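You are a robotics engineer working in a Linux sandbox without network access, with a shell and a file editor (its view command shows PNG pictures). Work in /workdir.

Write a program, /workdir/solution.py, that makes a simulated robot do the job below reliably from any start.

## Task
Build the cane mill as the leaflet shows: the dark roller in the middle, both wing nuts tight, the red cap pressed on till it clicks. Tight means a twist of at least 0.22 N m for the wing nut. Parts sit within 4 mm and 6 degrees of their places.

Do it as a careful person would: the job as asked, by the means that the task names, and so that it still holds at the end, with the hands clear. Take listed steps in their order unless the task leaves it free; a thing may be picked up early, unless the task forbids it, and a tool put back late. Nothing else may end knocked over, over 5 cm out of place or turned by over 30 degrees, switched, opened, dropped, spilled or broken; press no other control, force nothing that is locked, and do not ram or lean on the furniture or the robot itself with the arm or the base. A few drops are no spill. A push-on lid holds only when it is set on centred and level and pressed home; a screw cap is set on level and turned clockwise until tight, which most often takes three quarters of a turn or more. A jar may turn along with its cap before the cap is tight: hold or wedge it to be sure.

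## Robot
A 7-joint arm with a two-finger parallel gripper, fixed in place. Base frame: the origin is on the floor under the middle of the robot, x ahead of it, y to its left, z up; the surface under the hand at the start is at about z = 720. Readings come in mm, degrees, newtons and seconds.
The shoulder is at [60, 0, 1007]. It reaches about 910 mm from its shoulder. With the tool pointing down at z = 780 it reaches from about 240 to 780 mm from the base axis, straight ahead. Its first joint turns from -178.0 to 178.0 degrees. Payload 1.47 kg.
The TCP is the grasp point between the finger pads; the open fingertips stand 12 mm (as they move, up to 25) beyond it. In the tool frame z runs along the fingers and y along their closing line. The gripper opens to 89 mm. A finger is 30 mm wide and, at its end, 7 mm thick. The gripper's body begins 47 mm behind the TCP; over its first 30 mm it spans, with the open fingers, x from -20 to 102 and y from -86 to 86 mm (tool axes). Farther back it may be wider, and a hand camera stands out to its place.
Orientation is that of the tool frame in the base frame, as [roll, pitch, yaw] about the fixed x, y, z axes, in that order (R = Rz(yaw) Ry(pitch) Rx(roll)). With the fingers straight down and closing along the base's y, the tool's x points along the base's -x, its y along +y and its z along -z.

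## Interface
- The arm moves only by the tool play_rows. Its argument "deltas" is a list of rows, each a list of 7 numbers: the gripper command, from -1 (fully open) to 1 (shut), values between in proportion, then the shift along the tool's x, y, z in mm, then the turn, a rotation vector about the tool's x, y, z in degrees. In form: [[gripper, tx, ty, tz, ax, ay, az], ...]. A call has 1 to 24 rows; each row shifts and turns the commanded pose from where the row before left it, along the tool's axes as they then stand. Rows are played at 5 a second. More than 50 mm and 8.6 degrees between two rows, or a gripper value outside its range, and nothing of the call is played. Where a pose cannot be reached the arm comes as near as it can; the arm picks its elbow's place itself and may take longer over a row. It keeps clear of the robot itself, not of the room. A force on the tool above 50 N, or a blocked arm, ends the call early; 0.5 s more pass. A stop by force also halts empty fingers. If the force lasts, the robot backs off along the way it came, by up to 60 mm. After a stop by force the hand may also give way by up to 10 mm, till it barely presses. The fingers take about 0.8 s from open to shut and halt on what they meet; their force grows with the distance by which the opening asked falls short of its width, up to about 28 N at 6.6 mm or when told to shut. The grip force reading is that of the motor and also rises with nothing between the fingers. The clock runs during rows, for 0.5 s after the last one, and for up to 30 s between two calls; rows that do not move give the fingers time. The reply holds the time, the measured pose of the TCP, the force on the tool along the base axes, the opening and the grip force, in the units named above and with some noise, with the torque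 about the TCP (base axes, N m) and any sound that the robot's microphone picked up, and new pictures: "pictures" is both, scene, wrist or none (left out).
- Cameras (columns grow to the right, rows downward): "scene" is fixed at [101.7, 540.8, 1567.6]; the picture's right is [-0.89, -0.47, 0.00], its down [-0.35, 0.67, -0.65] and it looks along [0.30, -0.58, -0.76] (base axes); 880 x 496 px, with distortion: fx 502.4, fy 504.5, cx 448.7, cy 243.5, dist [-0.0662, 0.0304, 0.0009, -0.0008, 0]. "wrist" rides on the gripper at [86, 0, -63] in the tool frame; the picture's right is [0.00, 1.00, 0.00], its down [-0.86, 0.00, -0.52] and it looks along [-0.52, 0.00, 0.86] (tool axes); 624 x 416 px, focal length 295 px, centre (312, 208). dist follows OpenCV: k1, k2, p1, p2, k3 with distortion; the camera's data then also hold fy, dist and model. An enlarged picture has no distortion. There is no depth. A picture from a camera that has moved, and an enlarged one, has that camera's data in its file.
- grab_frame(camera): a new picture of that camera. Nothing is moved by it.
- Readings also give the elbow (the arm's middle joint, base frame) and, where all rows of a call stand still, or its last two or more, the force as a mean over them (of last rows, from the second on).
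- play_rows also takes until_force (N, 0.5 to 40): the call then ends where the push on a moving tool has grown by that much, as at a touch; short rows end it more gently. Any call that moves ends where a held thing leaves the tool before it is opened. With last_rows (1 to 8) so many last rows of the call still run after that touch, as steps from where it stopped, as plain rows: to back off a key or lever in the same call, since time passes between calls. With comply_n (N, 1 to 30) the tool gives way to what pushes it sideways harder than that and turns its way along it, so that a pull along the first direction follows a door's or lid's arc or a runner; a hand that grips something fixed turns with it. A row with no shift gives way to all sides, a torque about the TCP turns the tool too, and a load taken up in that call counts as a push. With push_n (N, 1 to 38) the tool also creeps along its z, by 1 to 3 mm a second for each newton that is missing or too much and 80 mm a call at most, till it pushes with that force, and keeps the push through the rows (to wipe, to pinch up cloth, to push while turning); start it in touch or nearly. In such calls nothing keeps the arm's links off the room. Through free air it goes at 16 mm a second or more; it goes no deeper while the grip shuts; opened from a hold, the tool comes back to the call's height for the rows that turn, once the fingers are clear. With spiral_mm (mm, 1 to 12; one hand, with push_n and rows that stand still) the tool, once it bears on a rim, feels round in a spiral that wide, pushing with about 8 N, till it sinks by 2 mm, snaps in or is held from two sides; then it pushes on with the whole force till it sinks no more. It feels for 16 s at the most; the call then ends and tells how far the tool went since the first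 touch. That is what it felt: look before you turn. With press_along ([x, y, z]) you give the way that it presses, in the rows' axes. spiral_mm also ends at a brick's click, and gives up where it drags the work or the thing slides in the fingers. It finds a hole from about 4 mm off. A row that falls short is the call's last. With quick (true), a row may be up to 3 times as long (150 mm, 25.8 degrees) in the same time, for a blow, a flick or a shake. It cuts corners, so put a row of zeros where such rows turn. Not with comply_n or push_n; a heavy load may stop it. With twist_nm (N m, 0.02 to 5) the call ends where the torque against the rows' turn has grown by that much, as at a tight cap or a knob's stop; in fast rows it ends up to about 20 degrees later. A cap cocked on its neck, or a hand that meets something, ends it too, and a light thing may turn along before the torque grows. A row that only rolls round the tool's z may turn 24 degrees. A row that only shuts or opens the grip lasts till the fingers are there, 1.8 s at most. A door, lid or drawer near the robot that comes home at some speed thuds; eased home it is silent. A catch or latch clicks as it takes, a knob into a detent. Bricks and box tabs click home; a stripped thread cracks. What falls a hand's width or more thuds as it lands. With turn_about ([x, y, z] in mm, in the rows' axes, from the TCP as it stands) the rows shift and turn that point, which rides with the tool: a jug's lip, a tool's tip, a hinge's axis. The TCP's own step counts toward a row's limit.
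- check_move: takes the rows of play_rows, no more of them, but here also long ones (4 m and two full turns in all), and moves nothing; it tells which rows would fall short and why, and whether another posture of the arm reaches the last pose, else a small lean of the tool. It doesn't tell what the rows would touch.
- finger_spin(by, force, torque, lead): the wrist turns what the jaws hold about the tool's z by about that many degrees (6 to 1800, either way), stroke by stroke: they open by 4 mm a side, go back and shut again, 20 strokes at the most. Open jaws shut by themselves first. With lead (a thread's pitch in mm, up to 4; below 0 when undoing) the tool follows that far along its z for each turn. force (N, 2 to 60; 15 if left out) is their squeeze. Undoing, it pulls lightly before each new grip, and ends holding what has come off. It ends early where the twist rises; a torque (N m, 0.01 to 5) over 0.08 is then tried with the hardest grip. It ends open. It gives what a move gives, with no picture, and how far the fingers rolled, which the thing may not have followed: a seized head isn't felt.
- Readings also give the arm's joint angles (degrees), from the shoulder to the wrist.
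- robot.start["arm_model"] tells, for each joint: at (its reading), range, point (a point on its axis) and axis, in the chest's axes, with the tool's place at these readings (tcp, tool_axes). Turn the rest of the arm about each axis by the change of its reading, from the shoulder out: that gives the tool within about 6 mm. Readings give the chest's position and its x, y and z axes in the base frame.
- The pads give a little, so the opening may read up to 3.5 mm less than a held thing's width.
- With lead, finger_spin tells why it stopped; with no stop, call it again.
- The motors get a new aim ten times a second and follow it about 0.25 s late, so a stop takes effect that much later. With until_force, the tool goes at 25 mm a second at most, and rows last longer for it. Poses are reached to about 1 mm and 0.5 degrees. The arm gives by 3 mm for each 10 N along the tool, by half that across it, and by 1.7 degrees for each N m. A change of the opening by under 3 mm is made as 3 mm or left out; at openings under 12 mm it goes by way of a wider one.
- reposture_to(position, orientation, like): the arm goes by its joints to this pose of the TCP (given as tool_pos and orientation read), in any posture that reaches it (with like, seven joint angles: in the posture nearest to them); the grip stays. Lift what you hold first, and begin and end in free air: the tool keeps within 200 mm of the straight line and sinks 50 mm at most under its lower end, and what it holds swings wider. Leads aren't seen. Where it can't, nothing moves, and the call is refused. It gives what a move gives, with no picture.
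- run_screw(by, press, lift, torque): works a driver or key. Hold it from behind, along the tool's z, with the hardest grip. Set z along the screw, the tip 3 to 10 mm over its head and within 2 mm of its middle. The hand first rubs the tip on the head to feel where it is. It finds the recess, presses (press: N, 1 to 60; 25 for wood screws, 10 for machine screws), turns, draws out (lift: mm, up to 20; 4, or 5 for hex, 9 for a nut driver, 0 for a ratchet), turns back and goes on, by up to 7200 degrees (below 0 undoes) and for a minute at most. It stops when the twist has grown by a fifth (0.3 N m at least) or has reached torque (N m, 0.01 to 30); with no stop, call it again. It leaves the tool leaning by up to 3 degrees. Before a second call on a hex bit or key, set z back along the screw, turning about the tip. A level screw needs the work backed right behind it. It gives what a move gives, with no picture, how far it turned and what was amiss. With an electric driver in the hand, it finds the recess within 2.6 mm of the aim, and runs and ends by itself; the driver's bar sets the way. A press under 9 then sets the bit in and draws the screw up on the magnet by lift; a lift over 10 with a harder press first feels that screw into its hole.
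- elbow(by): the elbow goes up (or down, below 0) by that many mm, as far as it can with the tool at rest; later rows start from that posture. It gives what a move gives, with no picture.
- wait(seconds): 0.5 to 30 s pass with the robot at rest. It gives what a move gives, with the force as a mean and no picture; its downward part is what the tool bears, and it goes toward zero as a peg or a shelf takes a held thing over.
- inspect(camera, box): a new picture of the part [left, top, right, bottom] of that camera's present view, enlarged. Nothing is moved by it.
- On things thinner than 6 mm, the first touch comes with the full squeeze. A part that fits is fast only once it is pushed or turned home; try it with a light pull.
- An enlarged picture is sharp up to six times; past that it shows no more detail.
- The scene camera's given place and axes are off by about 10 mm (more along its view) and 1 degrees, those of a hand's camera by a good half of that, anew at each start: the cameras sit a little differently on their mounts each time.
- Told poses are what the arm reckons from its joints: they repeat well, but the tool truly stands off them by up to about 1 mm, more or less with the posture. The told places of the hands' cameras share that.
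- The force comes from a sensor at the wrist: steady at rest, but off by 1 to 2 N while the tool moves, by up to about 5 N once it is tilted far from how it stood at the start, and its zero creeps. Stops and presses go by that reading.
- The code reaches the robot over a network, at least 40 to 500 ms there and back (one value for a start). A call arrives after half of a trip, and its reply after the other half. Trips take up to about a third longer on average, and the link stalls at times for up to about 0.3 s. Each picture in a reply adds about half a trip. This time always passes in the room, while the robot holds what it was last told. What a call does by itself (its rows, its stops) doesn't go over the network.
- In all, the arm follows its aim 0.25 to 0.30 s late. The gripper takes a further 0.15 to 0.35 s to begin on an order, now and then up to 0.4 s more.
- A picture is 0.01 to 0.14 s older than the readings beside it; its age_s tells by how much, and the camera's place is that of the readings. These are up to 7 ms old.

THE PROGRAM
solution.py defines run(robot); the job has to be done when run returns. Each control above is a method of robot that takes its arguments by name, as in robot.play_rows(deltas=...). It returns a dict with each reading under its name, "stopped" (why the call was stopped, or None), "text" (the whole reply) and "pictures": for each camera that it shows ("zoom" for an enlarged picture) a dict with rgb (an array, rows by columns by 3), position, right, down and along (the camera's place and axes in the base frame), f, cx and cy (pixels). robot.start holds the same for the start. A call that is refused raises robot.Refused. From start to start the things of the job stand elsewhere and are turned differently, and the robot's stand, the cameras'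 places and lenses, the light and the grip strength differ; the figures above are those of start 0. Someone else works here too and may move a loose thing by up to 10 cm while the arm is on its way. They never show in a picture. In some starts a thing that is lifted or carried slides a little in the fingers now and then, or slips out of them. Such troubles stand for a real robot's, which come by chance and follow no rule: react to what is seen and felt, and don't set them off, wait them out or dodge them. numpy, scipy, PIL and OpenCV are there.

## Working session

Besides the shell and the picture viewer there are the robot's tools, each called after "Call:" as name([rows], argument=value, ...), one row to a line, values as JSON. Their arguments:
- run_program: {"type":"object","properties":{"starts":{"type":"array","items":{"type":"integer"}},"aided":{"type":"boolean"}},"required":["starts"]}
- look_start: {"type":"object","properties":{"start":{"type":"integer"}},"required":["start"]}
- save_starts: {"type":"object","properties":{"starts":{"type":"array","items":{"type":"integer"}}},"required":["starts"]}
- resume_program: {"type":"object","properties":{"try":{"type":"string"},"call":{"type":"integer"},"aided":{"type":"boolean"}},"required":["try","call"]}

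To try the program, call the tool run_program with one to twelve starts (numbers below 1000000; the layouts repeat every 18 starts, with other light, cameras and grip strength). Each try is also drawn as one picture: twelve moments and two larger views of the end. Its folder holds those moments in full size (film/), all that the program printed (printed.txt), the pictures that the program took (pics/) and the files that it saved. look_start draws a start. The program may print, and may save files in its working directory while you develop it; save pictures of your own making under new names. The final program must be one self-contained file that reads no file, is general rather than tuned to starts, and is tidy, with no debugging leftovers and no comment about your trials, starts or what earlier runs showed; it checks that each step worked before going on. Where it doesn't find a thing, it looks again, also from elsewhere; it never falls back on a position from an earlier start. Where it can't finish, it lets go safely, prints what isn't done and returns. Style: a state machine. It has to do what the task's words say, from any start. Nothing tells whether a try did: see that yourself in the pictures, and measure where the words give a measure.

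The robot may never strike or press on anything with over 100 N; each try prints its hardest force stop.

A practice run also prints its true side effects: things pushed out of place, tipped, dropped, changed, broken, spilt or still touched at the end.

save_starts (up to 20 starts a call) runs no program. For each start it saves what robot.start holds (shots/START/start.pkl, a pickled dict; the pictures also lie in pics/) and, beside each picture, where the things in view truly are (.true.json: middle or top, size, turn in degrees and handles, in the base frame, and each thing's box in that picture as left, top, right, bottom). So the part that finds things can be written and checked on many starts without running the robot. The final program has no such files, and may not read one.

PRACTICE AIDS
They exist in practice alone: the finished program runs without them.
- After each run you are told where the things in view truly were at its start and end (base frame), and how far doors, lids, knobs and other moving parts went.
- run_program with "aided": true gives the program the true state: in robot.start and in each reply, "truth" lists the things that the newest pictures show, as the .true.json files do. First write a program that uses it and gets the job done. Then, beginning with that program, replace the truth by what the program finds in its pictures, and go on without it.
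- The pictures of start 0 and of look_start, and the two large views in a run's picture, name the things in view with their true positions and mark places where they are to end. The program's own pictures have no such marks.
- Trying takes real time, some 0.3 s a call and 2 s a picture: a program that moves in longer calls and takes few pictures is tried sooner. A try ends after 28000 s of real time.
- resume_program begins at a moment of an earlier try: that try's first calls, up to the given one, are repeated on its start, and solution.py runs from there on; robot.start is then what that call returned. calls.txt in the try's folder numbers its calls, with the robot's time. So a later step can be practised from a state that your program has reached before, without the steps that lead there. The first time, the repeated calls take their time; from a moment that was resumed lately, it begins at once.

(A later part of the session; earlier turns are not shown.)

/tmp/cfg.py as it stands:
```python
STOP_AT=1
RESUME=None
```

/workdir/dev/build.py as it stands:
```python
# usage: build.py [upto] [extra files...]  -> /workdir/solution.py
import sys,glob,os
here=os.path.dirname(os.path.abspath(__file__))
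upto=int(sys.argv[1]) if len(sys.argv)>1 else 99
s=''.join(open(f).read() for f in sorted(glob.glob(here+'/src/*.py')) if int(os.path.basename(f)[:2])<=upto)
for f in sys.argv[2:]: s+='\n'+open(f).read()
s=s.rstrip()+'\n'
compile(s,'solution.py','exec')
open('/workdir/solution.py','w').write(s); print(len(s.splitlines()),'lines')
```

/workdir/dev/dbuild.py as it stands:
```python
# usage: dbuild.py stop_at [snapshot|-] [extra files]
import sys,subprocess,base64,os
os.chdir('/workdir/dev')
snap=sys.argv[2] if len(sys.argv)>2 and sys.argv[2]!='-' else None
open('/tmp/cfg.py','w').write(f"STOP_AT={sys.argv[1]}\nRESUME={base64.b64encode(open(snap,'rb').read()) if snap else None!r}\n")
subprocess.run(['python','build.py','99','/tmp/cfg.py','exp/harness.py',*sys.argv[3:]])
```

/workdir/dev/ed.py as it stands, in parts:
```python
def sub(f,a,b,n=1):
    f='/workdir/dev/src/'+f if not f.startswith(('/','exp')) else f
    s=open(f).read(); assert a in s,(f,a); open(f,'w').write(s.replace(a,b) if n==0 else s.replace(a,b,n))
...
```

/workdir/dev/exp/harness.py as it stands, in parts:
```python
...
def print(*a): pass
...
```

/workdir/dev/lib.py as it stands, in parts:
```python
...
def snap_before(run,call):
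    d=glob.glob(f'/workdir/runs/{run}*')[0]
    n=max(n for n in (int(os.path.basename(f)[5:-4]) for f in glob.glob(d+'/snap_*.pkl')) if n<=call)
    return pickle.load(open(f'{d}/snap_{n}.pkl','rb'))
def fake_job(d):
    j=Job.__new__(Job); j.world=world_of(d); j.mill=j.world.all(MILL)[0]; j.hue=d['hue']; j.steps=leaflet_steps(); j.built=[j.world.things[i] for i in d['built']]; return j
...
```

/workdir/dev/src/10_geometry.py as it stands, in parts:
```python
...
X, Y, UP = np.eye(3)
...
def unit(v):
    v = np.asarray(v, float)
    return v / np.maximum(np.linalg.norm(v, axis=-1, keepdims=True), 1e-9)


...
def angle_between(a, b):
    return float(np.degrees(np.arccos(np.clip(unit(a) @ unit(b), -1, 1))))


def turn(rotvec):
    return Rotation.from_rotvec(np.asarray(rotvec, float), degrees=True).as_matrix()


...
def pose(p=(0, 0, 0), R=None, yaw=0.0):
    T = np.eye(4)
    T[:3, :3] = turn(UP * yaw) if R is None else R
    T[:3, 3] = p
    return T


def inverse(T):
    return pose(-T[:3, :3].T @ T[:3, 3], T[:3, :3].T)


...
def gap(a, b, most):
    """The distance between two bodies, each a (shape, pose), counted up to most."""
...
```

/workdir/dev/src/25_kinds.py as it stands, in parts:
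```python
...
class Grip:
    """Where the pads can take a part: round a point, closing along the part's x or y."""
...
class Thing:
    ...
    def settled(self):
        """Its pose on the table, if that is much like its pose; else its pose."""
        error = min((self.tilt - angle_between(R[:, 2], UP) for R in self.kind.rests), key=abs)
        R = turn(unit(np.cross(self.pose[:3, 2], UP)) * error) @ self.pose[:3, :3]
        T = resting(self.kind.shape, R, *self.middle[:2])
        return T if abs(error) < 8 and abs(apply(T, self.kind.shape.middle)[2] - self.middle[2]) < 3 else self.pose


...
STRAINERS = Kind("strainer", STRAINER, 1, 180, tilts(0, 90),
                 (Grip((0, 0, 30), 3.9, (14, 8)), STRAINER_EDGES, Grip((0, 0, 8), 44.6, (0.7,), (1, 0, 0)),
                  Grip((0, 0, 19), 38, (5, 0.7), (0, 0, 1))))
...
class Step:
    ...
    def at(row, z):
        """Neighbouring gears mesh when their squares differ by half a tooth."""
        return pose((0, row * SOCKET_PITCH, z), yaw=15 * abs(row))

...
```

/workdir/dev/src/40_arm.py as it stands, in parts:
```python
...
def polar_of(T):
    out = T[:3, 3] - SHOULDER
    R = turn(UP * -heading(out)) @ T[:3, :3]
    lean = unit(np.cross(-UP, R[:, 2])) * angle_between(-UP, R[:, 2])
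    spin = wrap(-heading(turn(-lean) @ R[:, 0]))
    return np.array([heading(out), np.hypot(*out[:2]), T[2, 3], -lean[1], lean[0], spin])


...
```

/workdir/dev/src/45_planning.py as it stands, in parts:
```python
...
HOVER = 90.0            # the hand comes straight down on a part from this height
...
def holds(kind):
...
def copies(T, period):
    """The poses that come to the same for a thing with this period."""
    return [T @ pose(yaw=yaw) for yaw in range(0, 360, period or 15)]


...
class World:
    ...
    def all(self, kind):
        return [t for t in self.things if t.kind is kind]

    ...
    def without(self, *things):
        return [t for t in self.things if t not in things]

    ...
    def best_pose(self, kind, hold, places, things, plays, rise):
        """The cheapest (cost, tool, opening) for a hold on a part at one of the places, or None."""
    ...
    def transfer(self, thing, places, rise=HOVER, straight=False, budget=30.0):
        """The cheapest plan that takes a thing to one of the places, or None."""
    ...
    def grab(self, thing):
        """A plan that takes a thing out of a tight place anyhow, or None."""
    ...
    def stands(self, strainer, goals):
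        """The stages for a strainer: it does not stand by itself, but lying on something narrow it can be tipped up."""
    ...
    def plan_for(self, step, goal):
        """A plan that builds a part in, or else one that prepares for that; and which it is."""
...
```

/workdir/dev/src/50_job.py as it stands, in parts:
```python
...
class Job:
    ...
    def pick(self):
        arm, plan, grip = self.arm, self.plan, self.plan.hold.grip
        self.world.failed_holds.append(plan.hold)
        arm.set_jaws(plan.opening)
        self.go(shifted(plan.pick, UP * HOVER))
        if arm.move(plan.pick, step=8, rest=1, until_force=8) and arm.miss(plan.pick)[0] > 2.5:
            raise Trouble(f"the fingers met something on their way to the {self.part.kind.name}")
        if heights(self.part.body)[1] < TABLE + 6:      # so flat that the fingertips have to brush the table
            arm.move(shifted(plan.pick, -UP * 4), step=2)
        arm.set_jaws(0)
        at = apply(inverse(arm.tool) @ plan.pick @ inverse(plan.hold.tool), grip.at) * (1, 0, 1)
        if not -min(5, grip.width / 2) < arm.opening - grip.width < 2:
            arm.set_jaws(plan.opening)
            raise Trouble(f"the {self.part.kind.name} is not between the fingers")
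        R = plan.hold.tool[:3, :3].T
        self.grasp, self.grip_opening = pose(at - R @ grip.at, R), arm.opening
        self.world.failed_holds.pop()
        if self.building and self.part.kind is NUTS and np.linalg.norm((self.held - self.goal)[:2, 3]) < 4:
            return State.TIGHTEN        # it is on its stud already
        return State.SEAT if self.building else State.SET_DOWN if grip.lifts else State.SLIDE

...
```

```bash
cd /workdir/dev; cat src/25_kinds.py; sed -n 1,107p src/20_shapes.py
```

```text
@dataclass(frozen=True)
class Grip:
    """Where the pads can take a part: round a point, closing along the part's x or y."""
    at: tuple
    width: float
    bites: tuple            # how far the fingertips may reach past that point, best first
    across: tuple = (0, 1, 0)
    round: bool = False     # whether they may close along any other level line, too
    lifts: bool = True      # else the part would swing out of them, and may only be slid


@dataclass(frozen=True, eq=False)
class Kind:
    name: str
    shape: Shape
    count: int = 1
    period: int = 0         # the turn about its z after which it is the same; 0 if it is round
    rests: tuple = (np.eye(3),)     # how it may lie on the table; the usual way first
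    grips: tuple = ()       # the first is the one to build it in with
    rights: float = 0.0     # a tilt from which it falls upright when it is let go
    reversible: bool = False        # whether it is the same upside down

    @property
    def paint(self):
        return self.shape.solids[0].paint


@dataclass(eq=False)
class Thing:
    kind: Kind
    pose: np.ndarray
    built_in: bool = False

    @property
    def body(self):
        return self.kind.shape, self.pose

    @property
    def middle(self):
        return apply(self.pose, self.kind.shape.middle)

    @property
    def tilt(self):
        return angle_between(self.pose[:3, 2], UP)

    def settled(self):
        """Its pose on the table, if that is much like its pose; else its pose."""
        error = min((self.tilt - angle_between(R[:, 2], UP) for R in self.kind.rests), key=abs)
        R = turn(unit(np.cross(self.pose[:3, 2], UP)) * error) @ self.pose[:3, :3]
        T = resting(self.kind.shape, R, *self.middle[:2])
        return T if abs(error) < 8 and abs(apply(T, self.kind.shape.middle)[2] - self.middle[2]) < 3 else self.pose


def tilts(*angles, roll=0.0):
    return tuple(turn(X * angle) @ turn(UP * roll) for angle in angles)


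def roller_kind(name, shape, count):
    return Kind(name, shape, count, 90, tilts(0, 90, 75, 60, 45),
                (Grip((0, 0, 122), 9.6, (13,)), Grip((0, 0, 60), 48, (12, 7), round=True)))


NUT_ROLL = 19.0         # how far a lying nut can roll before a wing meets the table

MILL = Kind("base", BASE, period=360)
STAND, SHEET = Kind("rack", RACK, period=180), Kind("leaflet", LEAFLET, period=360)
BLOCK = Kind("strainer holder", HOLDER, period=180)
STRAINER_EDGES = Grip((0, 0, 30), 44.6, (9, 5, 0.7), (1, 0, 0))
STRAINERS = Kind("strainer", STRAINER, 1, 180, tilts(0, 90),
                 (Grip((0, 0, 30), 3.9, (14, 8)), STRAINER_EDGES, Grip((0, 0, 8), 44.6, (0.7,), (1, 0, 0)),
                  Grip((0, 0, 19), 38, (5, 0.7), (0, 0, 1))))
BUSHES = Kind("bush", BUSH, 6, 0, tilts(0, 180, 90, 68),
              (Grip((0, 0, 18.7), 31.8, (12.5, 8, 3), round=True), Grip((0, 0, 4), 20.4, (7, 4), round=True)))
KINGS, PALES = roller_kind("dark roller", KING, 1), roller_kind("pale roller", PALE, 2)
PILLARS = Kind("pillar", PILLAR, 2, 0, tilts(0, 90), (Grip((0, 0, 60), 24.8, (16, 11, 6), round=True),),
               reversible=True)
BEAMS = Kind("head beam", BEAM, 1, 180, tilts(0, 90),
             (Grip((0, 0, 6), 42, (4, 1.5), round=True), Grip((0, 0, 6), 12, (4, -6), (0, 0, 1)),
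              *(Grip((s * STUD_Y, 0, 6), 30, (4, 1.5), round=True, lifts=False) for s in SIDES)),
             rights=60, reversible=True)
NUTS = Kind("wing nut", NUT, 2, 180, tilts(90, 0, 118.5) + tilts(90, roll=NUT_ROLL) + tilts(90, roll=-NUT_ROLL),
            (Grip((0, 0, 19), 5, (4.5,)), Grip((0, 0, 19), 43, (8, 5, 3.3), (1, 0, 0)),
             *(Grip((0, 0, 19), 42.6, (8,), tuple(turn(UP * s * NUT_ROLL) @ X)) for s in SIDES),
             Grip((0, 0, 12.1), 24.3, (7, 4), (0, 0, 1))), rights=30)
GEARS = Kind("gear", GEAR, 3, 90, tilts(0, 180, 90),
             (Grip((0, 0, 18), 26.8, (5, 2), round=True), Grip((0, 0, 6), 57.4, (9, 4, 1.5), round=True)), rights=66)
CRANKS = Kind("crank", CRANK, 1, 360, tilts(0, 90, -90),
              (Grip((0, 0, 8), 24, (5.5,)), Grip((88, 0, 40), 21.6, (9, 5), round=True),
               Grip((0, 0, 8), 16, (9, 5), (0, 0, 1))))
CAPS = Kind("red cap", CAP, 1, 0, tilts(0, 90, 180),
            tuple(Grip((0, 0, z), 20.6, (5.5, 2), round=True) for z in (8.5, 3.5)), rights=45)
# In the order in which they are looked for: what is plain to see first.
LOOSE_KINDS = (STAND, GEARS, BEAMS, CRANKS, PILLARS, KINGS, PALES, BLOCK, BUSHES, CAPS, STRAINERS, NUTS)


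def resting(shape, R, x=0.0, y=0.0, level=TABLE):
    """The pose of a shape that rests on a level, turned by R, with its middle over x, y."""
    middle = R @ shape.middle
    return pose((x - middle[0], y - middle[1], level - (shape.corners @ R[2]).min()), R)


@dataclass(frozen=True, eq=False)
class Step:
    """A step of the leaflet."""
    name: str
    kind: Kind
    place: np.ndarray       # in the base's frame
    entries: tuple          # the heights over its place at which the part meets a rim or a tip
    caught: float = 0.0     # if it goes over a roller's shaft: the height at which it guides that shaft
    release: float = 0.0    # the height at which the fingers have to let go of it
    pressed: float = 0.0    # if it is a push fit: the height from which it can be pressed home


def leaflet_steps():
    rows = (("middle", 0), ("left", 1), ("right", -1))

    def at(row, z):
        """Neighbouring gears mesh when their squares differ by half a tooth."""
        return pose((0, row * SOCKET_PITCH, z), yaw=15 * abs(row))

    return [
        Step("strainer", STRAINERS, pose((SLOT_X, 0, FLOOR), yaw=90), (21,)),
        *(Step(f"{n} lower bush", BUSHES, at(k, 30.4), (14.4,), 0, 10, 14.6) for n, k in rows),
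        *(Step(f"{n} roller", PALES if k else KINGS, at(k, 32.3), (22,)) for n, k in rows),
        *(Step(f"{n} pillar", PILLARS, pose((0, k * STUD_Y, BOSS)), (98,)) for n, k in rows[1:]),
        Step("head beam", BEAMS, pose((0, 0, 119.2), yaw=90), (68, 23)),
        *(Step(f"{n} upper bush", BUSHES, at(k, 117.5), (*((46.4,) if k else (70.4, 59.4)), 21.4, 14.4),
               30, 10, 14.6) for n, k in rows),
        *(Step(f"{n} wing nut", NUTS, pose((0, k * STUD_Y, 131.2)), (11.5,)) for n, k in rows[1:]),
        *(Step(f"{n} gear", GEARS, at(k, 140.5), (23.5, 11.6) if k else (47.5, 36.5), 15)
          for n, k in rows),
        Step("crank", CRANKS, pose((0, 0, 162.5), yaw=180), (25.5, 14.5), 5),
        Step("red cap", CAPS, pose((0, 0, 180.8)), (7.5,), pressed=6.5),
    ]


# --------------------------------------------------------------------------------------
# The kit, the hand and what else stands on the table
# --------------------------------------------------------------------------------------

TABLE = 720.0
SOCKET_PITCH, STUD_Y, SLOT_X = 51.0, 106.0, -49.5
FLOOR, BOSS = 25.7, 44.2        # the levels of the base's tray and of the bosses in it
RACK_HOLES = (-78.0, 0.0, 78.0)
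SIDES = (1, -1)


def base_shape():
    """x points away from the spout, y along the row of sockets."""
    solids = [box(-62, 62, -150, 150, 0, 12.5, "plate"), box(-52, 52, -130, 130, 12.5, FLOOR, "red"),
              box(47, 52, -130, 130, FLOOR, 40.7, "red"), box(-87, -52, -22, 22, 22.7, FLOOR, "red")]
    solids += [disc(18, FLOOR, BOSS, "red", bore=11, y=k * SOCKET_PITCH) for k in (-1, 0, 1)]
    for s in SIDES:
        solids += [box(-52, 47, s * 125, s * 130, FLOOR, 40.7, "red"),
                   box(-52, -47, s * 28, s * 125, FLOOR, 40.7, "red"),
                   box(-87, -57.9, s * 18, s * 22, FLOOR, 34.7, "red"),
                   box(SLOT_X - 8.4, SLOT_X + 8.4, s * 22.8, s * 28, FLOOR, 46.7, "red"),
                   box(SLOT_X - 8.4, SLOT_X - 2.6, s * 18, s * 22.8, FLOOR, 46.7, "red"),
                   box(SLOT_X + 2.6, SLOT_X + 8.4, s * 18, s * 22.8, FLOOR, 46.7, "red"),
                   disc(14, FLOOR, BOSS, "red", y=s * STUD_Y), disc(4, BOSS, 142.7, "steel", y=s * STUD_Y)]
    return Shape(solids)


def roller_shape(paint, square_top, pin_top=None):
    solids = [disc(24, 22, 82, paint), disc(7, 0, 22, "steel"), disc(7, 82, 107, "steel"),
              Solid(square(9.6), 107, square_top, "steel")]
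    return Shape(solids + ([disc(3.4, square_top, pin_top, "steel")] if pin_top else []), 1.5)


def beam_shape():
    return Shape([disc(21, 0, 12, "red", bore=11, x=k * SOCKET_PITCH) for k in (-1, 0, 1)]
                 + [disc(15, 0, 12, "red", bore=4.5, x=s * STUD_Y) for s in SIDES]
                 + [box(s * a, s * b, -13.7, 13.7, 0, 12, "red")
                    for s in SIDES for a, b in ((15, 36), (66, 100))])


def gear_shape():
    tooth = [(18.9, -3.5), (25, -2.7), (28.7, -1.2), (28.7, 1.2), (25, 2.7), (18.9, 3.5)]
    return Shape([Solid(circle(19.9), 0, 11.6, "yellow", square(10.2)),
                  Solid(circle(13.4), 11.6, 22, "yellow", square(10.2))]
                 + [Solid(tooth, 0, 11.6, "yellow", frame=pose(yaw=30 * k)) for k in range(12)], 1.5)


def nut_shape():
    wing = [(7, 2.6), (16.6, 7.8), (21.6, 17), (21, 22), (18.7, 24.3), (12.4, 24.2), (7, 12.4)]
    return Shape([disc(9.3, 0, 12.8, "steel", bore=4.2)]
                 + [Solid(wing, -2.5, 2.5, "steel", frame=pose(yaw=a) @ pose(R=turn(X * 90)))
                    for a in (0, 180)], 1.0)


def grille_shape():
    """The strainer as it shows from close by, with the slits near its foot."""
    bars = [(3.5 * k - 1.05, 3.5 * k + 1.05) for k in range(-4, 5)] + [(s * 15.55, s * 22.3) for s in SIDES]
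    return Shape([box(-22.3, 22.3, -1.95, 1.95, *levels, "steel") for levels in ((0, 3), (23, 38))]
                 + [box(*bar, -1.95, 1.95, 3, 23, "steel") for bar in bars], 1.0)


BASE, BEAM, GEAR, NUT = base_shape(), beam_shape(), gear_shape(), nut_shape()
KING, PALE = roller_shape("dark", 145, 156), roller_shape("wood", 132)
SHAFTS = {roller: Shape(roller.solids[2:], 0.7) for roller in (KING, PALE)}
BUSH = Shape([disc(15.9, 14.4, 23, "brass", bore=7.9), disc(10.2, 0, 14.4, "brass", bore=7.3)], 1.2)
PILLAR = Shape([disc(12.4, 0, 75, "black", bore=5.0)], 1.5)
CAP = Shape([disc(10.3, 0, 10, "red", bore=3.4), disc(10.3, 10, 12.5, "red")], 1.0)
STRAINER, GRILLE = Shape([box(-22.3, 22.3, -1.95, 1.95, 0, 38, "steel")], 1.0), grille_shape()
CRANK = Shape([Solid(square(24), 0, 16, "black", square(10.2)), box(12, 82, -8.6, 8.6, 7, 15, "black"),
               disc(11, 0, 16, "black", x=88), disc(10.8, 16, 60, "wood", x=88)], 1.5)
HOLDER = Shape([Solid(rect(-32, 32, -18, 18), 0, 16.3, "wood", rect(-24, 24, -3, 3))])
RACK = Shape([Solid(rect(-35, 35, y - 39 + 2 * (y < 0), y + 39 - 2 * (y > 0)), 0, 28, "wood",
                    circle(7.2, 0, y)) for y in RACK_HOLES], 3.0)
LEAFLET = Shape([Solid(rect(0, 302, -208, 208), -3, 0, "paper", frame=pose((0, 0, 8), turn(Y * -60)))], 6.0)
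ROBOT_COLUMN = Shape([disc(70, 500, 1090, "paper", x=60)], 10.0)

NOMINAL_HAND_EYE = pose((86.0, 0.0, -63.7), turn((0, -31.14, 0)) @ turn((0, 0, 90)))


def fingertip(opening):
    """How far the fingertips stand beyond the TCP."""
    return float(np.sqrt(55.0 ** 2 - (opening / 2 - 9.0) ** 2) - 29.9)


@functools.lru_cache(maxsize=64)
def finger_shape(opening, grown=0.0):
    """Both fingers, in the tool's frame."""
    tip, inner = fingertip(opening), opening / 2
    return Shape([solid for s in SIDES for solid in (
        box(-15 - grown, 15 + grown, s * (inner - grown), s * (inner + 7 + grown),
            tip - 40, tip + grown, "black"),
        box(-9 - grown, 9 + grown, s * (inner + 4), s * (inner + 14 + grown),
            tip - 45, tip - 6, "black"),
        box(-15 - grown, 15 + grown, s * (inner + 2), s * (inner + 36), tip - 70, tip - 38, "black"))])


@functools.lru_cache(maxsize=64)
def hand_shape(opening):
    """The hand behind the fingers: knuckles, palm, body and camera."""
    inner = opening / 2
    knuckles = [box(-8, 8, s * (inner + 2), s * max(inner + 42, 56), -100, fingertip(opening) - 60, "black")
                for s in SIDES]
    return Shape(knuckles + [box(*limits, "black") for limits in (
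        (-20, 20, -50, 50, -80, -47), (-38, 38, -50, 50, -160, -80), (-52, -27, -17, 17, -120, -80),
        (72, 106, -16, 16, -85, -50), (30, 85, -8, 8, -115, -70))], 4.0)
```

```bash
cd /workdir/dev; cat > t3_.py <<'E'
from lib import *
import sys
def lean(T): return angle_between(T[:3,2],-UP)
for run,call in (('044_start90',102),('044_start91',215),('044_start91',244)):
    d=snap_before(run,call); j=fake_job(d); w=j.world; s=w.all(STRAINERS)[0]
    print(run,call,'strainer',s.middle,'z',s.pose[:3,2].round(2).tolist(),'x',s.pose[:3,0].round(2).tolist(), 'mill',j.mill.pose[:3,3])
    print('  near',[(t.kind.name,t.middle,round(gap(t.body,s.body,80))) for t in w.without(s) if gap(t.body,s.body,80)<80])
    step=j.steps[0]; goal=j.mill.pose@step.place
    places=np.array(copies(goal,180)); others=w.without(s)
    src=np.array(copies(s.pose,180))
    ok=[(h,w.best_pose(STRAINERS,h,src,others,(8,4),HOVER)) for h in holds(STRAINERS) if h.grip.lifts]
    ok=[(h,p) for h,p in ok if p]
    print('  picks',len(ok),sorted({(h.grip.width,h.grip.at[2]) for h,p in ok}))
    w.picks={}
    for k,st in enumerate(w.stands(s,places)):
        t=time.time(); p=st and w.transfer(s,st)
        print('  stand',k,len(st),st[0][:3,3] if st else '', p and p.cost)
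    print('  grab',w.grab(s))
E
python t3_.py; grep -vE "^ +[0-9]+ t[0-9]+ (reposture|rows)" ../runs/044_start91/log.txt | cut -c1-200 | sed -n 14,60p
```

```text
044_start90 102 strainer [485.8  54.  722. ] z [-0.73, -0.68, 0.0] x [0.68, -0.73, 0.0] mill [578.2 -80.3 720. ]
  near [('base', array([565.7, -80.3, 791.4]), 2), ('rack', array([618.2, 224.1, 734. ]), 68), ('strainer holder', array([438.7,  24.3, 728.1]), -1)]
  picks 0 []
  stand 0 4 [487.6 353.4 745. ] None
  stand 1 6 [ 364.  -398.5  746.5] None
  stand 2 8 [374.8 369.  745. ] None
  stand 3 2 [448.1 195.5 747.7] None
  stand 4 0  []
  stand 5 5 [ 464.4 -543.3  744. ] None
  stand 6 6 [399.5 236.1 748.2] None
  stand 7 1 [448.2  40.8 738.2] None
  stand 8 5 [405.8 170.1 747.6] None
  stand 9 7 [335.8 200.4 748. ] None
  grab None
044_start91 215 strainer [ 419.6 -119.9  722. ] z [0.08, 1.0, 0.0] x [-1.0, 0.08, -0.0] mill [ 530.7 -130.4  720. ]
  near [('base', array([ 518.2, -130.3,  791.4]), 19), ('strainer holder', array([ 319.6, -184.2,  728.1]), 54), ('wing nut', array([ 400.1, -221.6,  732.1]), 61)]
  picks 0 []
  stand 0 4 [ 485.1 -400.   744. ] None
  stand 1 6 [440.4 297.5 745. ] None
  stand 2 8 [347.5 338.9 744. ] None
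  stand 3 7 [405.5 217.1 745. ] None
  stand 4 4 [421.5 110.1 745. ] None
  stand 5 5 [414.5 -16.9 745. ] None
  stand 6 4 [376.  126.4 745. ] None
  stand 7 2 [ 319.6 -165.2  738.2] None
  stand 8 6 [323.7  12.2 745. ] None
  stand 9 3 [ 590.2 -650.6  744. ] None
  grab None
044_start91 244 strainer [ 419.5 -119.8  722.1] z [0.08, 1.0, 0.0] x [-1.0, 0.08, -0.01] mill [ 530.7 -130.4  720. ]
  near [('base', array([ 518.2, -130.3,  791.4]), 18), ('strainer holder', array([ 319.6, -184.2,  728.1]), 54), ('wing nut', array([ 400.1, -221.6,  732.1]), 61)]
  picks 0 []
  stand 0 4 [ 485.1 -400.   744. ] None
  stand 1 6 [440.4 297.5 745. ] None
  stand 2 8 [347.5 338.9 744. ] None
  stand 3 7 [405.5 217.1 745. ] None
  stand 4 4 [421.5 110.1 745. ] None
  stand 5 5 [414.5 -16.9 745. ] None
  stand 6 4 [376.  126.4 745. ] None
  stand 7 2 [ 319.6 -165.2  738.2] None
  stand 8 6 [323.7   9.6 745. ] None
  stand 9 3 [ 590.2 -650.6  744. ] None
  grab None
73 [275s] RECOVER strainer
76 [280s] SEARCH strainer
  86 review wing0.75 stra0.81 gear0.86 moved []
  found [strainer [320.4 -194.1 742.7]@11 s0.75] missing [] leads []
86 [298s] CHOOSE strainer
  plan strainer [320.4 -194.1 742.7]@11 build=True g0 hc2.4 c3.7 lean 11/0 spin 59/73 to [481.2 -130.3 792.3]
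86 [300s] LOCATE strainer
  89 review wing0.81 gear0.83 bush0.89 moved []
  92 fit strainer s 0.58 d(tool) [-3.7 -2.9 -0.4] rot [-0.1 0.2 0.3]
  92 fit strainer s 0.66 d(tool) [5.1 1. -6.1] rot [-0.1 3.4 -1.7]
  92 fit strainer s 0.63 d(tool) [4.3 0.5 -5.1] rot [1.9 2.5 -0.4]
  92 fit strainer s 0.61 d(tool) [2. -0.8 -2.6] rot [3.4 1.7 0.6]
  92 fit x s 0.86 d(tool) [-0.7 -0.4 0.7] rot [1.2 -0.2 0.7]
  92 fit x s 0.89 d(tool) [-0.5 -0.2 0.5] rot [1.2 -0.1 0.6]
  92 fit x s 0.83 d(tool) [-1.2 -0.7 1.3] rot [1.2 -0.2 0.6]
  92 fit x s 0.89 d(tool) [-0.2 -0.2 0.2] rot [1. 0. 0.3]
  92 fit strainer s 0.63 d(tool) [0.1 -0.1 -0.] rot [-0. -0. 0.1]
92 [312s] PICK strainer
97 TROUBLE in pick: the strainer is not between the fingers
97 [326s] RECOVER strainer
98 [330s] SEARCH strainer
  108 review wing0.76 bush0.84 stra0.86 moved []
  found [strainer [319.6 -195.1 743.6]@0 s0.69] missing [] leads []
108 [344s] CHOOSE strainer
  plan strainer [319.6 -195.1 743.6]@0 build=True g0 hc0.0 c1.3 lean 0/0 spin 58/73 to [481.2 -130.3 786.3]
108 [344s] LOCATE strainer
  111 review wing0.75 red_0.83 head0.87 moved []
  114 fit strainer s 0.50 d(tool) [-1.4 -1.8 -0.9] rot [-0.2 -0.2 0.1]
  114 fit strainer s 0.55 d(tool) [-1.4 -0.7 4.7] rot [-6.4 3.2 -0.8]
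  114 fit strainer s 0.43 d(tool) [-1. -1.1 0.5] rot [0.8 -1.6 0.3]
  114 fit strainer s 0.42 d(tool) [2. 1.9 -4.9] rot [1.8 -2.3 0.4]
  114 fit x s 0.70 d(tool) [0.2 -0. -0.5] rot [0.2 -0. -0.2]
  114 fit x s 0.73 d(tool) [-0.1 -0.2 0.2] rot [0.3 -0.2 -0.1]
  114 fit x s 0.67 d(tool) [-0. -0.1 0.3] rot [0.1 0. -0.2]
  114 fit x s 0.71 d(tool) [0.1 0.2 0.3] rot [-0.1 0.1 -0.2]
  114 fit strainer s 0.65 d(tool) [-0. 0.1 0.] rot [0. 0. -0.1]
115 [360s] CHOOSE strainer
  plan strainer [319.3 -193.5 739.]@0 build=True g1 hc3.6 c3.6 lean 0/0 spin -32/-17 to [481.2 -130.3 794.2]
115 [361s] LOCATE strainer
  118 review stra0.81 gear0.83 wing0.83 moved []
  121 fit strainer s 0.27 d(tool) [3.6 -4.4 2.4] rot [-2.3 1.8 7.]
  121 fit strainer s 0.38 d(tool) [-0.7 3. 4.] rot [-3.7 5.3 -4.9]
  121 fit strainer s 0.33 d(tool) [-1.3 3.1 5.6] rot [-2.4 5.7 -8.]
  121 fit strainer s 0.29 d(tool) [0.3 0.8 3.7] rot [-2.6 8.6 -1.2]
  121 fit x s 0.33 d(tool) [-0.2 0.3 0.2] rot [-0.1 0.5 0.1]
  121 fit x s 0.28 d(tool) [-0.2 0.3 0.2] rot [-1.1 0.5 -0.]
  121 fit x s 0.27 d(tool) [-0.3 0.3 0.5] rot [-0.2 0.2 -0.1]
```

```bash
cd /workdir/dev; grep -n "def by_slits" -A22 src/3*.py; grep -n "settled" src/*.py; sed -n 225,375p src/35_finding.py
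```

```text
src/35_finding.py:324:def by_slits(views, T, others):
src/35_finding.py-325-    """The pose of a strainer that may have tumbled: only its slits tell which edge is its foot."""
src/35_finding.py-326-    fits, ticks = [], np.arange(-4.0, 4.1)
src/35_finding.py-327-    for angle in (0, 90, 180, 270):
src/35_finding.py-328-        way = turned(T, T[:3, 1] * angle, apply(T, GRILLE.middle))
src/35_finding.py-329-        way = best_of(views, GRILLE, way, [way @ pose((x, 0, z)) for x in ticks for z in ticks], 0.7, others)[1]
src/35_finding.py-330-        way, support = fit_pose(views, GRILLE, way, (2, 2, 2, 1, 4, 1), others, 0.8, way[:3, :3])
src/35_finding.py-331-        upright = angle == 0 and T[2, 2] > 0.95         # then it is seen nearly edge on, and the slits add little
src/35_finding.py-332-        fits.append((support + 0.05, T) if upright else (support, way))
src/35_finding.py-333-    return max(fits, key=lambda fit: fit[0])[1]
src/35_finding.py-334-
src/35_finding.py-335-
src/35_finding.py-336-def calibrate(views, mill):
src/35_finding.py-337-    """How the camera really sits on the hand and where the mill is, from close views of its base.
src/35_finding.py-338-
src/35_finding.py-339-    Returns the camera's pose on the hand, the mill's pose and how much of its outline is there.
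src/35_finding.py-340-    """
src/35_finding.py-341-    spread = np.array([6, 6, 6, 0.7, 0.7, 0.7, 10, 10, 1])
src/35_finding.py-342-
src/35_finding.py-343-    def poses(unknowns):
src/35_finding.py-344-        return (nudged(hand_eye, np.eye(3), hand_eye[:3, 3], unknowns[:6]),
src/35_finding.py-345-                nudged(mill, np.eye(3), mill[:3, 3], np.r_[unknowns[6:8], 0, 0, 0, unknowns[8]]))
src/35_finding.py-346-
src/25_kinds.py:46:    def settled(self):
src/50_job.py:229:        T = search_pose(views[-1:], shape, thing.settled(), 6, 1.0, turns, others)
src/50_job.py:239:            T = Thing(STRAINERS, by_slits(views, T, others)).settled()
            best = poses[np.arange(len(R)), scores.argmax(1)][np.argsort(-scores.max(1))[:keep]]
            R, middles = best[:, :3, :3], best[:, :3, :3] @ shape.middle + best[:, :3, 3]
        return [(1.0, turned(T, T[:3, 0] * 180, middle) if kind.reversible and T[2, 2] < 0 else T)
                for T, middle in zip(best, middles)]

    def confirm(self, kind, T, views, on_table):
        """Lay a guess on the edges. Returns the pose and the share of its outline that is there."""
        shape, others = kind.shape, [t.body for t in self.known]
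        support = 0.0
        if on_table:
            if abs(T[2, 2]) > 0.99 and kind.period in (0, 90):
                yaws = np.arange(0, max(kind.period, 1), 7.5)
            else:
                yaws = np.linspace(-1, 1, 7) * max(4.0, 500 / shape.radius)
            span = max(10.0, shape.radius / 10)
            T = search_pose(views, shape, T, span, span / 5, yaws, others)
            T, support = fit_pose(views, shape, T, (3, 3, 0, 0, 0, 4), others, reach=span / 5)
        if kind.grips:      # a loose part may lean on something
            free, free_support = fit_pose(views, shape, T, (3, 3, 4, 5, 5, 4), others, reach=3.5)
            if free_support > support + 0.05 and self.borne((shape, free)):
                return free, free_support - 0.03
        return T, support

    def borne(self, body):
        """Whether a body rests on the table or on something known."""
        low = heights(body)[0] - TABLE
        return abs(low) < 3 or low > 0 and any(gap(body, t.body, 3) < 3 for t in self.known)

    def clashes(self, thing):
        """Whether a thing would lie in one that is known."""
        points = apply(thing.pose, thing.kind.shape.filling)
        return any(np.mean(t.kind.shape.distance(apply(inverse(t.pose), points), holes=True) < -1) > 0.06
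                   or t.kind is thing.kind and np.linalg.norm(t.middle - thing.middle) < 18
                   for t in self.known)

    def rate(self, kind, group, on_table=True):
        """Score the guesses for one place; the one that accounts for more edges counts for more."""
        others = [t.body for t in self.known]
        views = best_views(self.views, kind.shape, group[0][1], others) if group else []
        if not views:
            return []
        fits = [self.confirm(kind, T, views, on_table) for _, T in group]
        edges = np.array([1 + sum(len(v.outline(kind.shape, T, others, 5000)[0]) for v in views) for T, _ in fits])
        return [(0.45 + (support - 0.45) * share + min(colour - 0.3, 0)
                 + 0.03 * (abs(T[2, 2] - kind.rests[0][2, 2]) < 0.05), Thing(kind, T))
                for (colour, _), (T, support), share in zip(group, fits, edges / edges.max())]

    def slots(self, kind):
        """The places that the rack and the holder offer, where the colour maps show little."""
        offers = {(BLOCK, STRAINERS): [(0, 0, 4.6)]}
        offers[STAND, KINGS] = offers[STAND, PALES] = [(0, y, 6.5) for y in RACK_HOLES]
        return [t.pose @ pose(at) for t in self.known for at in offers.get((t.kind, kind), ())]

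    def paint_share(self, kind, T):
        """How much of a thing's main solid shows its paint; bare steel mirrors what is round it."""
        masks = [v.silhouette(Shape(kind.shape.solids[:1]), T) > 0 for v in self.views]
        shown = np.concatenate([p[kind.paint][m] for p, m in zip(self.paints, masks)])
        return 1.0 if kind.paint == "steel" else float(shown.sum() / 255 / max(len(shown), 1))

    def find(self, kind, count, rests, near=None, seats=(), least=0.2):
        """Up to so many things of a kind, which are known from then on.

        Near a given point, things are also looked for that do not lie on the table.
        Seats are poses off the table that are likely for other reasons.
        """
        region = self.on_table if near is None else self.on_table & cells_near(near, SEARCH_RADIUS)
        seats = [[(self.paint_share(kind, T), T)] for T in [*seats, *self.slots(kind)]
                 if (region & cells_near(T[:2, 3], 20)).any()]
        groups, ranked, sure = seats + self.guesses(kind, rests, region, count + 9), [], 0
        for group in sorted(groups, key=lambda g: -max(colour for colour, _ in g)):
            if sure < count:
                bonus = 0.1 * any(group is seat for seat in seats)
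                rated = [(score + bonus, thing) for score, thing in self.rate(kind, group)]
                ranked += [r for r in rated if not self.clashes(r[1])]
                sure += any(r[0] > 0.77 and r in ranked for r in rated)
        if sure < count and near is not None and kind.grips:
            for point in self.blobs(kind, region, 2):
                ranked += self.rate(kind, self.anyhow(kind, point), on_table=False)
        ranked = [(score - 0.08 * sum(t.kind is kind and np.linalg.norm(t.middle - thing.middle) < 10
                                      for t in self.mistaken), thing) for score, thing in ranked]
        found, ranked = [], sorted(ranked, key=lambda r: -r[0])
        for score, thing in ranked:
            if len(found) < count and score > least and not self.clashes(thing):
                found.append(thing)
                self.explain(thing)
        if 0 < len(found) < count:      # what has been found may have outshone the rest
            found += self.find(kind, count - len(found), rests, near, least=least)
        if not found:
            self.doubtful += [t for score, t in ranked if score > 0.45]
        return found


def find_leaflet(views, mill):
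    """The leaflet leans on its stand somewhere behind the mill."""
    T = search_pose(views, LEAFLET, mill.pose @ pose((170, 0, 0)), 140, 8, (-12, -8, -4, 0, 4, 8, 12))
    T = search_pose(views, LEAFLET, T, 16, 3, (-3, -2, -1, 0, 1, 2, 3))
    return Thing(SHEET, fit_pose(views, LEAFLET, T, (4, 4, 0, 0, 0, 2), reach=4)[0])


def by_slits(views, T, others):
    """The pose of a strainer that may have tumbled: only its slits tell which edge is its foot."""
    fits, ticks = [], np.arange(-4.0, 4.1)
    for angle in (0, 90, 180, 270):
        way = turned(T, T[:3, 1] * angle, apply(T, GRILLE.middle))
        way = best_of(views, GRILLE, way, [way @ pose((x, 0, z)) for x in ticks for z in ticks], 0.7, others)[1]
        way, support = fit_pose(views, GRILLE, way, (2, 2, 2, 1, 4, 1), others, 0.8, way[:3, :3])
        upright = angle == 0 and T[2, 2] > 0.95         # then it is seen nearly edge on, and the slits add little
        fits.append((support + 0.05, T) if upright else (support, way))
    return max(fits, key=lambda fit: fit[0])[1]


def calibrate(views, mill):
    """How the camera really sits on the hand and where the mill is, from close views of its base.

    Returns the camera's pose on the hand, the mill's pose and how much of its outline is there.
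    """
    spread = np.array([6, 6, 6, 0.7, 0.7, 0.7, 10, 10, 1])

    def poses(unknowns):
        return (nudged(hand_eye, np.eye(3), hand_eye[:3, 3], unknowns[:6]),
                nudged(mill, np.eye(3), mill[:3, 3], np.r_[unknowns[6:8], 0, 0, 0, unknowns[8]]))

    def in_camera(unknowns, view):
        camera, base = poses(unknowns)
        return inverse(view.tool @ camera) @ base

    def misfit(unknowns):
        errors = [(v.pixels(apply(in_camera(unknowns, v), marks)) - uv).ravel() / v.scale(mill[:3, 3])
                  for v, uv in zip(views, seen)]
        return np.concatenate([*errors, unknowns / spread])

    hand_eye, marks = views[0].hand_eye, np.c_[rect(-30, 30, -70, 70), np.full(4, 40)]
    for span, lifts in ((26, range(-24, 25, 8)), (10, range(-8, 9, 4))):
        seen = []
        for view in views:      # each view for itself first: the told camera may be far off
            view.hand_eye, ray = hand_eye, unit(view.camera[:3, 3] - mill[:3, 3])
            starts = [search_pose([view], BASE, shifted(mill, ray * lift), span, 2, (-2, 0, 2))
                      for lift in lifts]
            T = best_of([view], BASE, mill, starts, 2)[1]
            T, _ = fit_pose([view], BASE, T, (3, 3, 5, 0.5, 0.5, 1), reach=3)
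            seen.append(view.project(apply(T, marks)))
        hand_eye, mill = poses(least_squares(misfit, np.zeros(len(spread)), loss="cauchy").x)
    for reach in (2.0, 0.8):
        for view in views:
            view.hand_eye = hand_eye
        sightings = [(v, *v.outline(BASE, mill), functools.partial(in_camera, view=v)) for v in views]
        unknowns, support = settle_on_edges(sightings, spread, reach)
        hand_eye, mill = poses(unknowns)
    return hand_eye, mill, float(np.mean(support))
```

View /workdir/runs/044_start91/film.png

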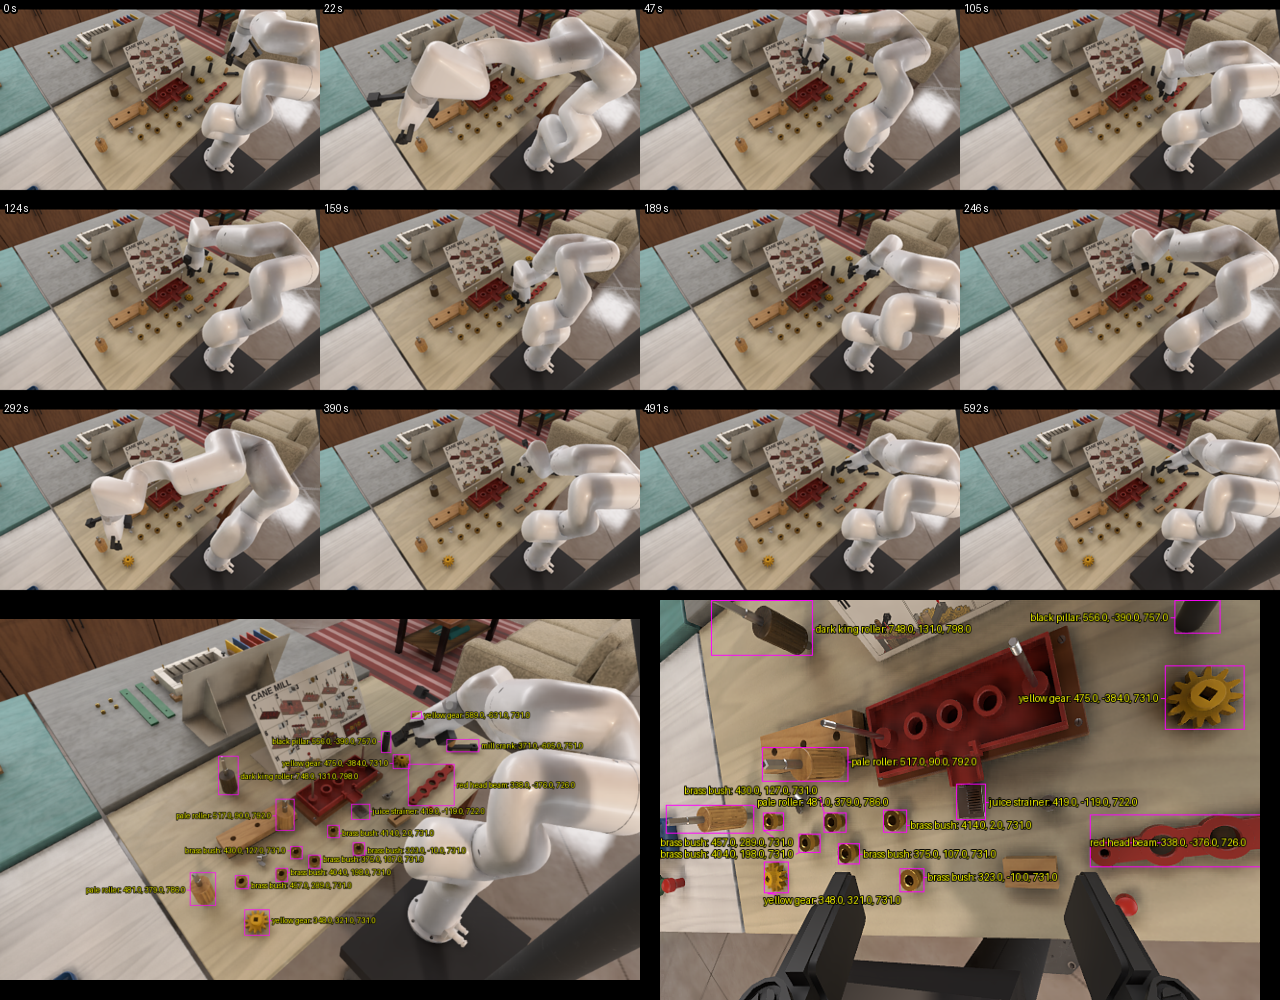

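```bash
cd /workdir/dev; cat ed.py; python - <<'E'
from ed import *
sub('src/25_kinds.py','''        R = turn(unit(np.cross(self.pose[:3, 2], UP)) * error) @ self.pose[:3, :3]
''','''        R = turn(unit(np.cross(self.pose[:3, 2], UP)) * error) @ self.pose[:3, :3]
        if self.kind is STRAINERS and abs(R[2, 1]) > 0.99:      # on its face
            R = turn(np.degrees(np.cross(R[:, 1] / R[2, 1], UP))) @ R
''')
sub('src/25_kinds.py','''                  Grip((0, 0, 19), 38, (5, 0.7), (0, 0, 1))))''','''                  Grip((0, 0, 19), 38, (5, 0.7), (0, 0, 1)),
                  *(Grip((0, 0, 19), 0, (-2.7,), across, lifts=False) for across in ((1, 0, 0), (0, 0, 1)))))''')
sub('src/25_kinds.py','''    lifts: bool = True      # else the part would swing out of them, and may only be slid
''','''    lifts: bool = True      # else the part may only be slid; with no width, by the fingertips on its face
''')
sub('src/35_finding.py','''                return free, free_support - 0.03
''','''                return Thing(kind, free).settled() if kind is STRAINERS else free, free_support - 0.03
''')
sub('src/50_job.py','''        if not -min(5, grip.width / 2) < arm.opening - grip.width < 2:''','''        if grip.width and not -min(5, grip.width / 2) < arm.opening - grip.width < 2:''')
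E
cat > t3_.py <<'E'
from lib import *
def lean(T): return angle_between(T[:3,2],-UP)
for run,call in (('044_start90',86),('044_start90',102),('044_start91',215),('044_start91',226),('044_start91',244)):
    d=snap_before(run,call); j=fake_job(d); w=j.world; s=w.all(STRAINERS)[0]; s.pose=s.settled()
    print(run,call,s.middle,s.pose[2,:3].round(4).tolist())
    for k in range(5):
        t=time.time()
        try: p,b=w.plan_for(j.steps[0],j.mill.pose@j.steps[0].place)
        except Trouble as e: print('  ',e,'%.0fs'%(time.time()-t)); break
        h=p.hold; print(f'   {p.thing.kind.name} {p.thing.middle}@{p.thing.tilt:.0f} b={b} w{h.grip.width} rough={h.rough} c{p.cost:.1f} lean {lean(p.pick):.0f}/{lean(p.drop):.0f} spin {polar_of(p.pick)[5]:.0f}/{polar_of(p.drop)[5]:.0f} to {p.drop[:3,3]} {time.time()-t:.0f}s')
        if b or h.rough: break
        p.thing.pose=p.drop@inverse(h.tool)
E
python t3_.py
```

```text
def sub(f,a,b,n=1):
    f='/workdir/dev/src/'+f if not f.startswith(('/','exp')) else f
    s=open(f).read(); assert a in s,(f,a); open(f,'w').write(s.replace(a,b) if n==0 else s.replace(a,b,n))
def between(f,start,end,new):
    """replace from the start marker up to (not including) the end marker"""
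    f='/workdir/dev/src/'+f if not f.startswith(('/','exp')) else f
    s=open(f).read(); i=s.index(start); j=len(s) if end is None else s.index(end,i+1)
    open(f,'w').write(s[:i]+new+s[j:])
044_start90 86 [485.8  54.  722. ] [0.0, 1.0, 0.0]
   bush [489.1 114.2 733.2]@1 b=False w31.8 rough=False c0.1 lean 1/0 spin -31/3 to [374.5 349.3 750.9] 26s
   the strainer cannot be taken 32s
044_start90 102 [485.8  54.  722. ] [0.0, 1.0, 0.0]
   the strainer cannot be taken 30s
044_start91 215 [ 419.6 -119.9  722. ] [-0.0033, 1.0, 0.0]
   the strainer cannot be taken 31s
044_start91 226 [ 420.3 -119.   723.4] [-0.0661, 0.9978, 0.0]
   strainer [ 420.3 -119.   723.4]@90 b=False w53.0 rough=True c1.5 lean 0/0 spin 12/12 to [ 420.4 -119.   743.7] 14s
044_start91 244 [ 419.5 -119.8  722.1] [-0.0053, 1.0, 0.0]
   the strainer cannot be taken 40sTraceback (most recent call last):
  File "<stdin>", line 2, in <module>
  File "/workdir/dev/ed.py", line 3, in sub
    s=open(f).read(); assert a in s,(f,a); open(f,'w').write(s.replace(a,b) if n==0 else s.replace(a,b,n))
      ~~~~^^^
FileNotFoundError: [Errno 2] No such file or directory: '/workdir/dev/src/src/25_kinds.py'
```

```bash
cd /workdir/dev; python - <<'E'
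from ed import *
sub('25_kinds.py','''        R = turn(unit(np.cross(self.pose[:3, 2], UP)) * error) @ self.pose[:3, :3]
''','''        R = turn(unit(np.cross(self.pose[:3, 2], UP)) * error) @ self.pose[:3, :3]
        if self.kind is STRAINERS and abs(R[2, 1]) > 0.99:      # on its face
            R = turn(np.degrees(np.cross(R[:, 1] / R[2, 1], UP))) @ R
''')
sub('25_kinds.py','''                  Grip((0, 0, 19), 38, (5, 0.7), (0, 0, 1))))''','''                  Grip((0, 0, 19), 38, (5, 0.7), (0, 0, 1)),
                  *(Grip((0, 0, 19), 0, (-2.7,), across, lifts=False) for across in ((1, 0, 0), (0, 0, 1)))))''')
sub('25_kinds.py','''    lifts: bool = True      # else the part would swing out of them, and may only be slid
''','''    lifts: bool = True      # else the part may only be slid; with no width, by the fingertips on its face
''')
sub('35_finding.py','''                return free, free_support - 0.03
''','''                return Thing(kind, free).settled() if kind is STRAINERS else free, free_support - 0.03
''')
sub('50_job.py','''        if not -min(5, grip.width / 2) < arm.opening - grip.width < 2:''','''        if grip.width and not -min(5, grip.width / 2) < arm.opening - grip.width < 2:''')
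E
python t3_.py
```

```text
044_start90 86 [485.8  54.  722. ] [-0.0, 1.0, -0.0]
   bush [489.1 114.2 733.2]@1 b=False w31.8 rough=False c0.1 lean 1/0 spin -31/3 to [374.5 349.3 750.9] 37s
   strainer [485.8  54.  722. ]@90 b=False w0 rough=False c2.4 lean 0/0 spin -36/-32 to [485.8  84.  749. ] 11s
   strainer [485.8  84.  722. ]@90 b=False w38 rough=False c7.7 lean 0/0 spin 58/131 to [478.1 369.8 768.4] 2s
   strainer [478.1 369.8 745. ]@90 b=True w44.6 rough=False c12.6 lean 45/45 spin 44/-9 to [534.  -80.2 796.5] 2s
044_start90 102 [485.8  54.  722. ] [-0.0, 1.0, -0.0]
   strainer [485.8  54.  722. ]@90 b=False w0 rough=False c2.4 lean 0/0 spin -36/-32 to [485.8  84.  749. ] 10s
   strainer [485.8  84.  722. ]@90 b=False w38 rough=False c7.7 lean 0/0 spin 58/131 to [478.1 369.8 768.4] 3s
   strainer [478.1 369.8 745. ]@90 b=True w44.6 rough=False c12.6 lean 45/45 spin 44/-9 to [534.  -80.2 796.5] 2s
044_start91 215 [ 419.6 -119.9  722. ] [0.0, 1.0, -0.0]
   strainer [ 419.6 -119.9  722. ]@90 b=False w0 rough=False c0.9 lean 0/0 spin 76/80 to [404.6 -94.  749. ] 13s
   strainer [404.6 -94.  722. ]@90 b=False w44.6 rough=False c5.7 lean 0/0 spin 81/-13 to [ 466.  -378.   766.7] 3s
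   strainer [ 475.6 -383.5  744. ]@90 b=True w44.6 rough=False c12.5 lean 57/33 spin -13/-16 to [ 498.7 -130.3  791.5] 2s
044_start91 226 [ 420.3 -119.   722. ] [0.0001, 1.0, 0.0]
   strainer [ 420.3 -119.   722. ]@90 b=False w0 rough=False c1.1 lean 0/0 spin 78/81 to [405.3 -93.1 749. ] 10s
   strainer [405.3 -93.1 722. ]@90 b=False w44.6 rough=False c6.0 lean 0/0 spin 83/-13 to [ 466.  -378.   766.7] 2s
   strainer [ 475.6 -383.5  744. ]@90 b=True w44.6 rough=False c12.5 lean 57/33 spin -13/-16 to [ 498.7 -130.3  791.5] 2s
044_start91 244 [ 419.5 -119.8  722. ] [0.0, 1.0, 0.0]
   strainer [ 419.5 -119.8  722. ]@90 b=False w0 rough=False c0.9 lean 0/0 spin 76/80 to [404.5 -93.8 749. ] 12s
   strainer [404.5 -93.8 722. ]@90 b=False w44.6 rough=False c5.7 lean 0/0 spin 81/-13 to [ 466.  -378.   766.7] 2s
   strainer [ 475.6 -383.5  744. ]@90 b=True w44.6 rough=False c12.5 lean 57/33 spin -13/-16 to [ 498.7 -130.3  791.5] 2s
```

```bash
cd /workdir/dev; grep -c REFUSED ../runs/044_start90/log.txt; sed -n 100,106p ../runs/044_start90/calls.txt | cut -c1-120; grep -nE "^ +10[0-3] t" ../runs/044_start90/log.txt | cut -c1-150; python dbuild.py 1 ../runs/044_start90/snap_102.pkl
```

```text
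0
100 166.6 s play_rows
101 168.3 s play_rows
102 170.7 s play_rows
103 200.1 s play_rows
104 202.1 s play_rows
105 204.2 s reposture_to
106 204.3 s grab_frame
73:  100 t167 rows 9r z11 {uf: 3} -> part [-204.3 429.9 0.2] yaw -135.0 tilt 0.2 F [-0.5 0.1 0.4] Mz 0.00 w 29.50 @7: touch
74:  101 t168 rows 3r z0 -> at [374.9 350.1 751.5] e[0.3 0.7 0.2] F [-0.4 0.2 0.1] Mz 0.00 w 38.80 
75:  102 t171 rows 9r z-218 -> at [374.8 349.3 969.7] e[0.2 -0.1 0.6] F [-0.3 0.3 -0.1] Mz -0.01 w 38.80 
79:  103 t200 rows 3r z0 -> at [374.7 349.4 969.4] e[0.1 -0. 0.3] F [-0.3 0.3 -0.] Mz 0.00 w 38.80 
2470 lines
```

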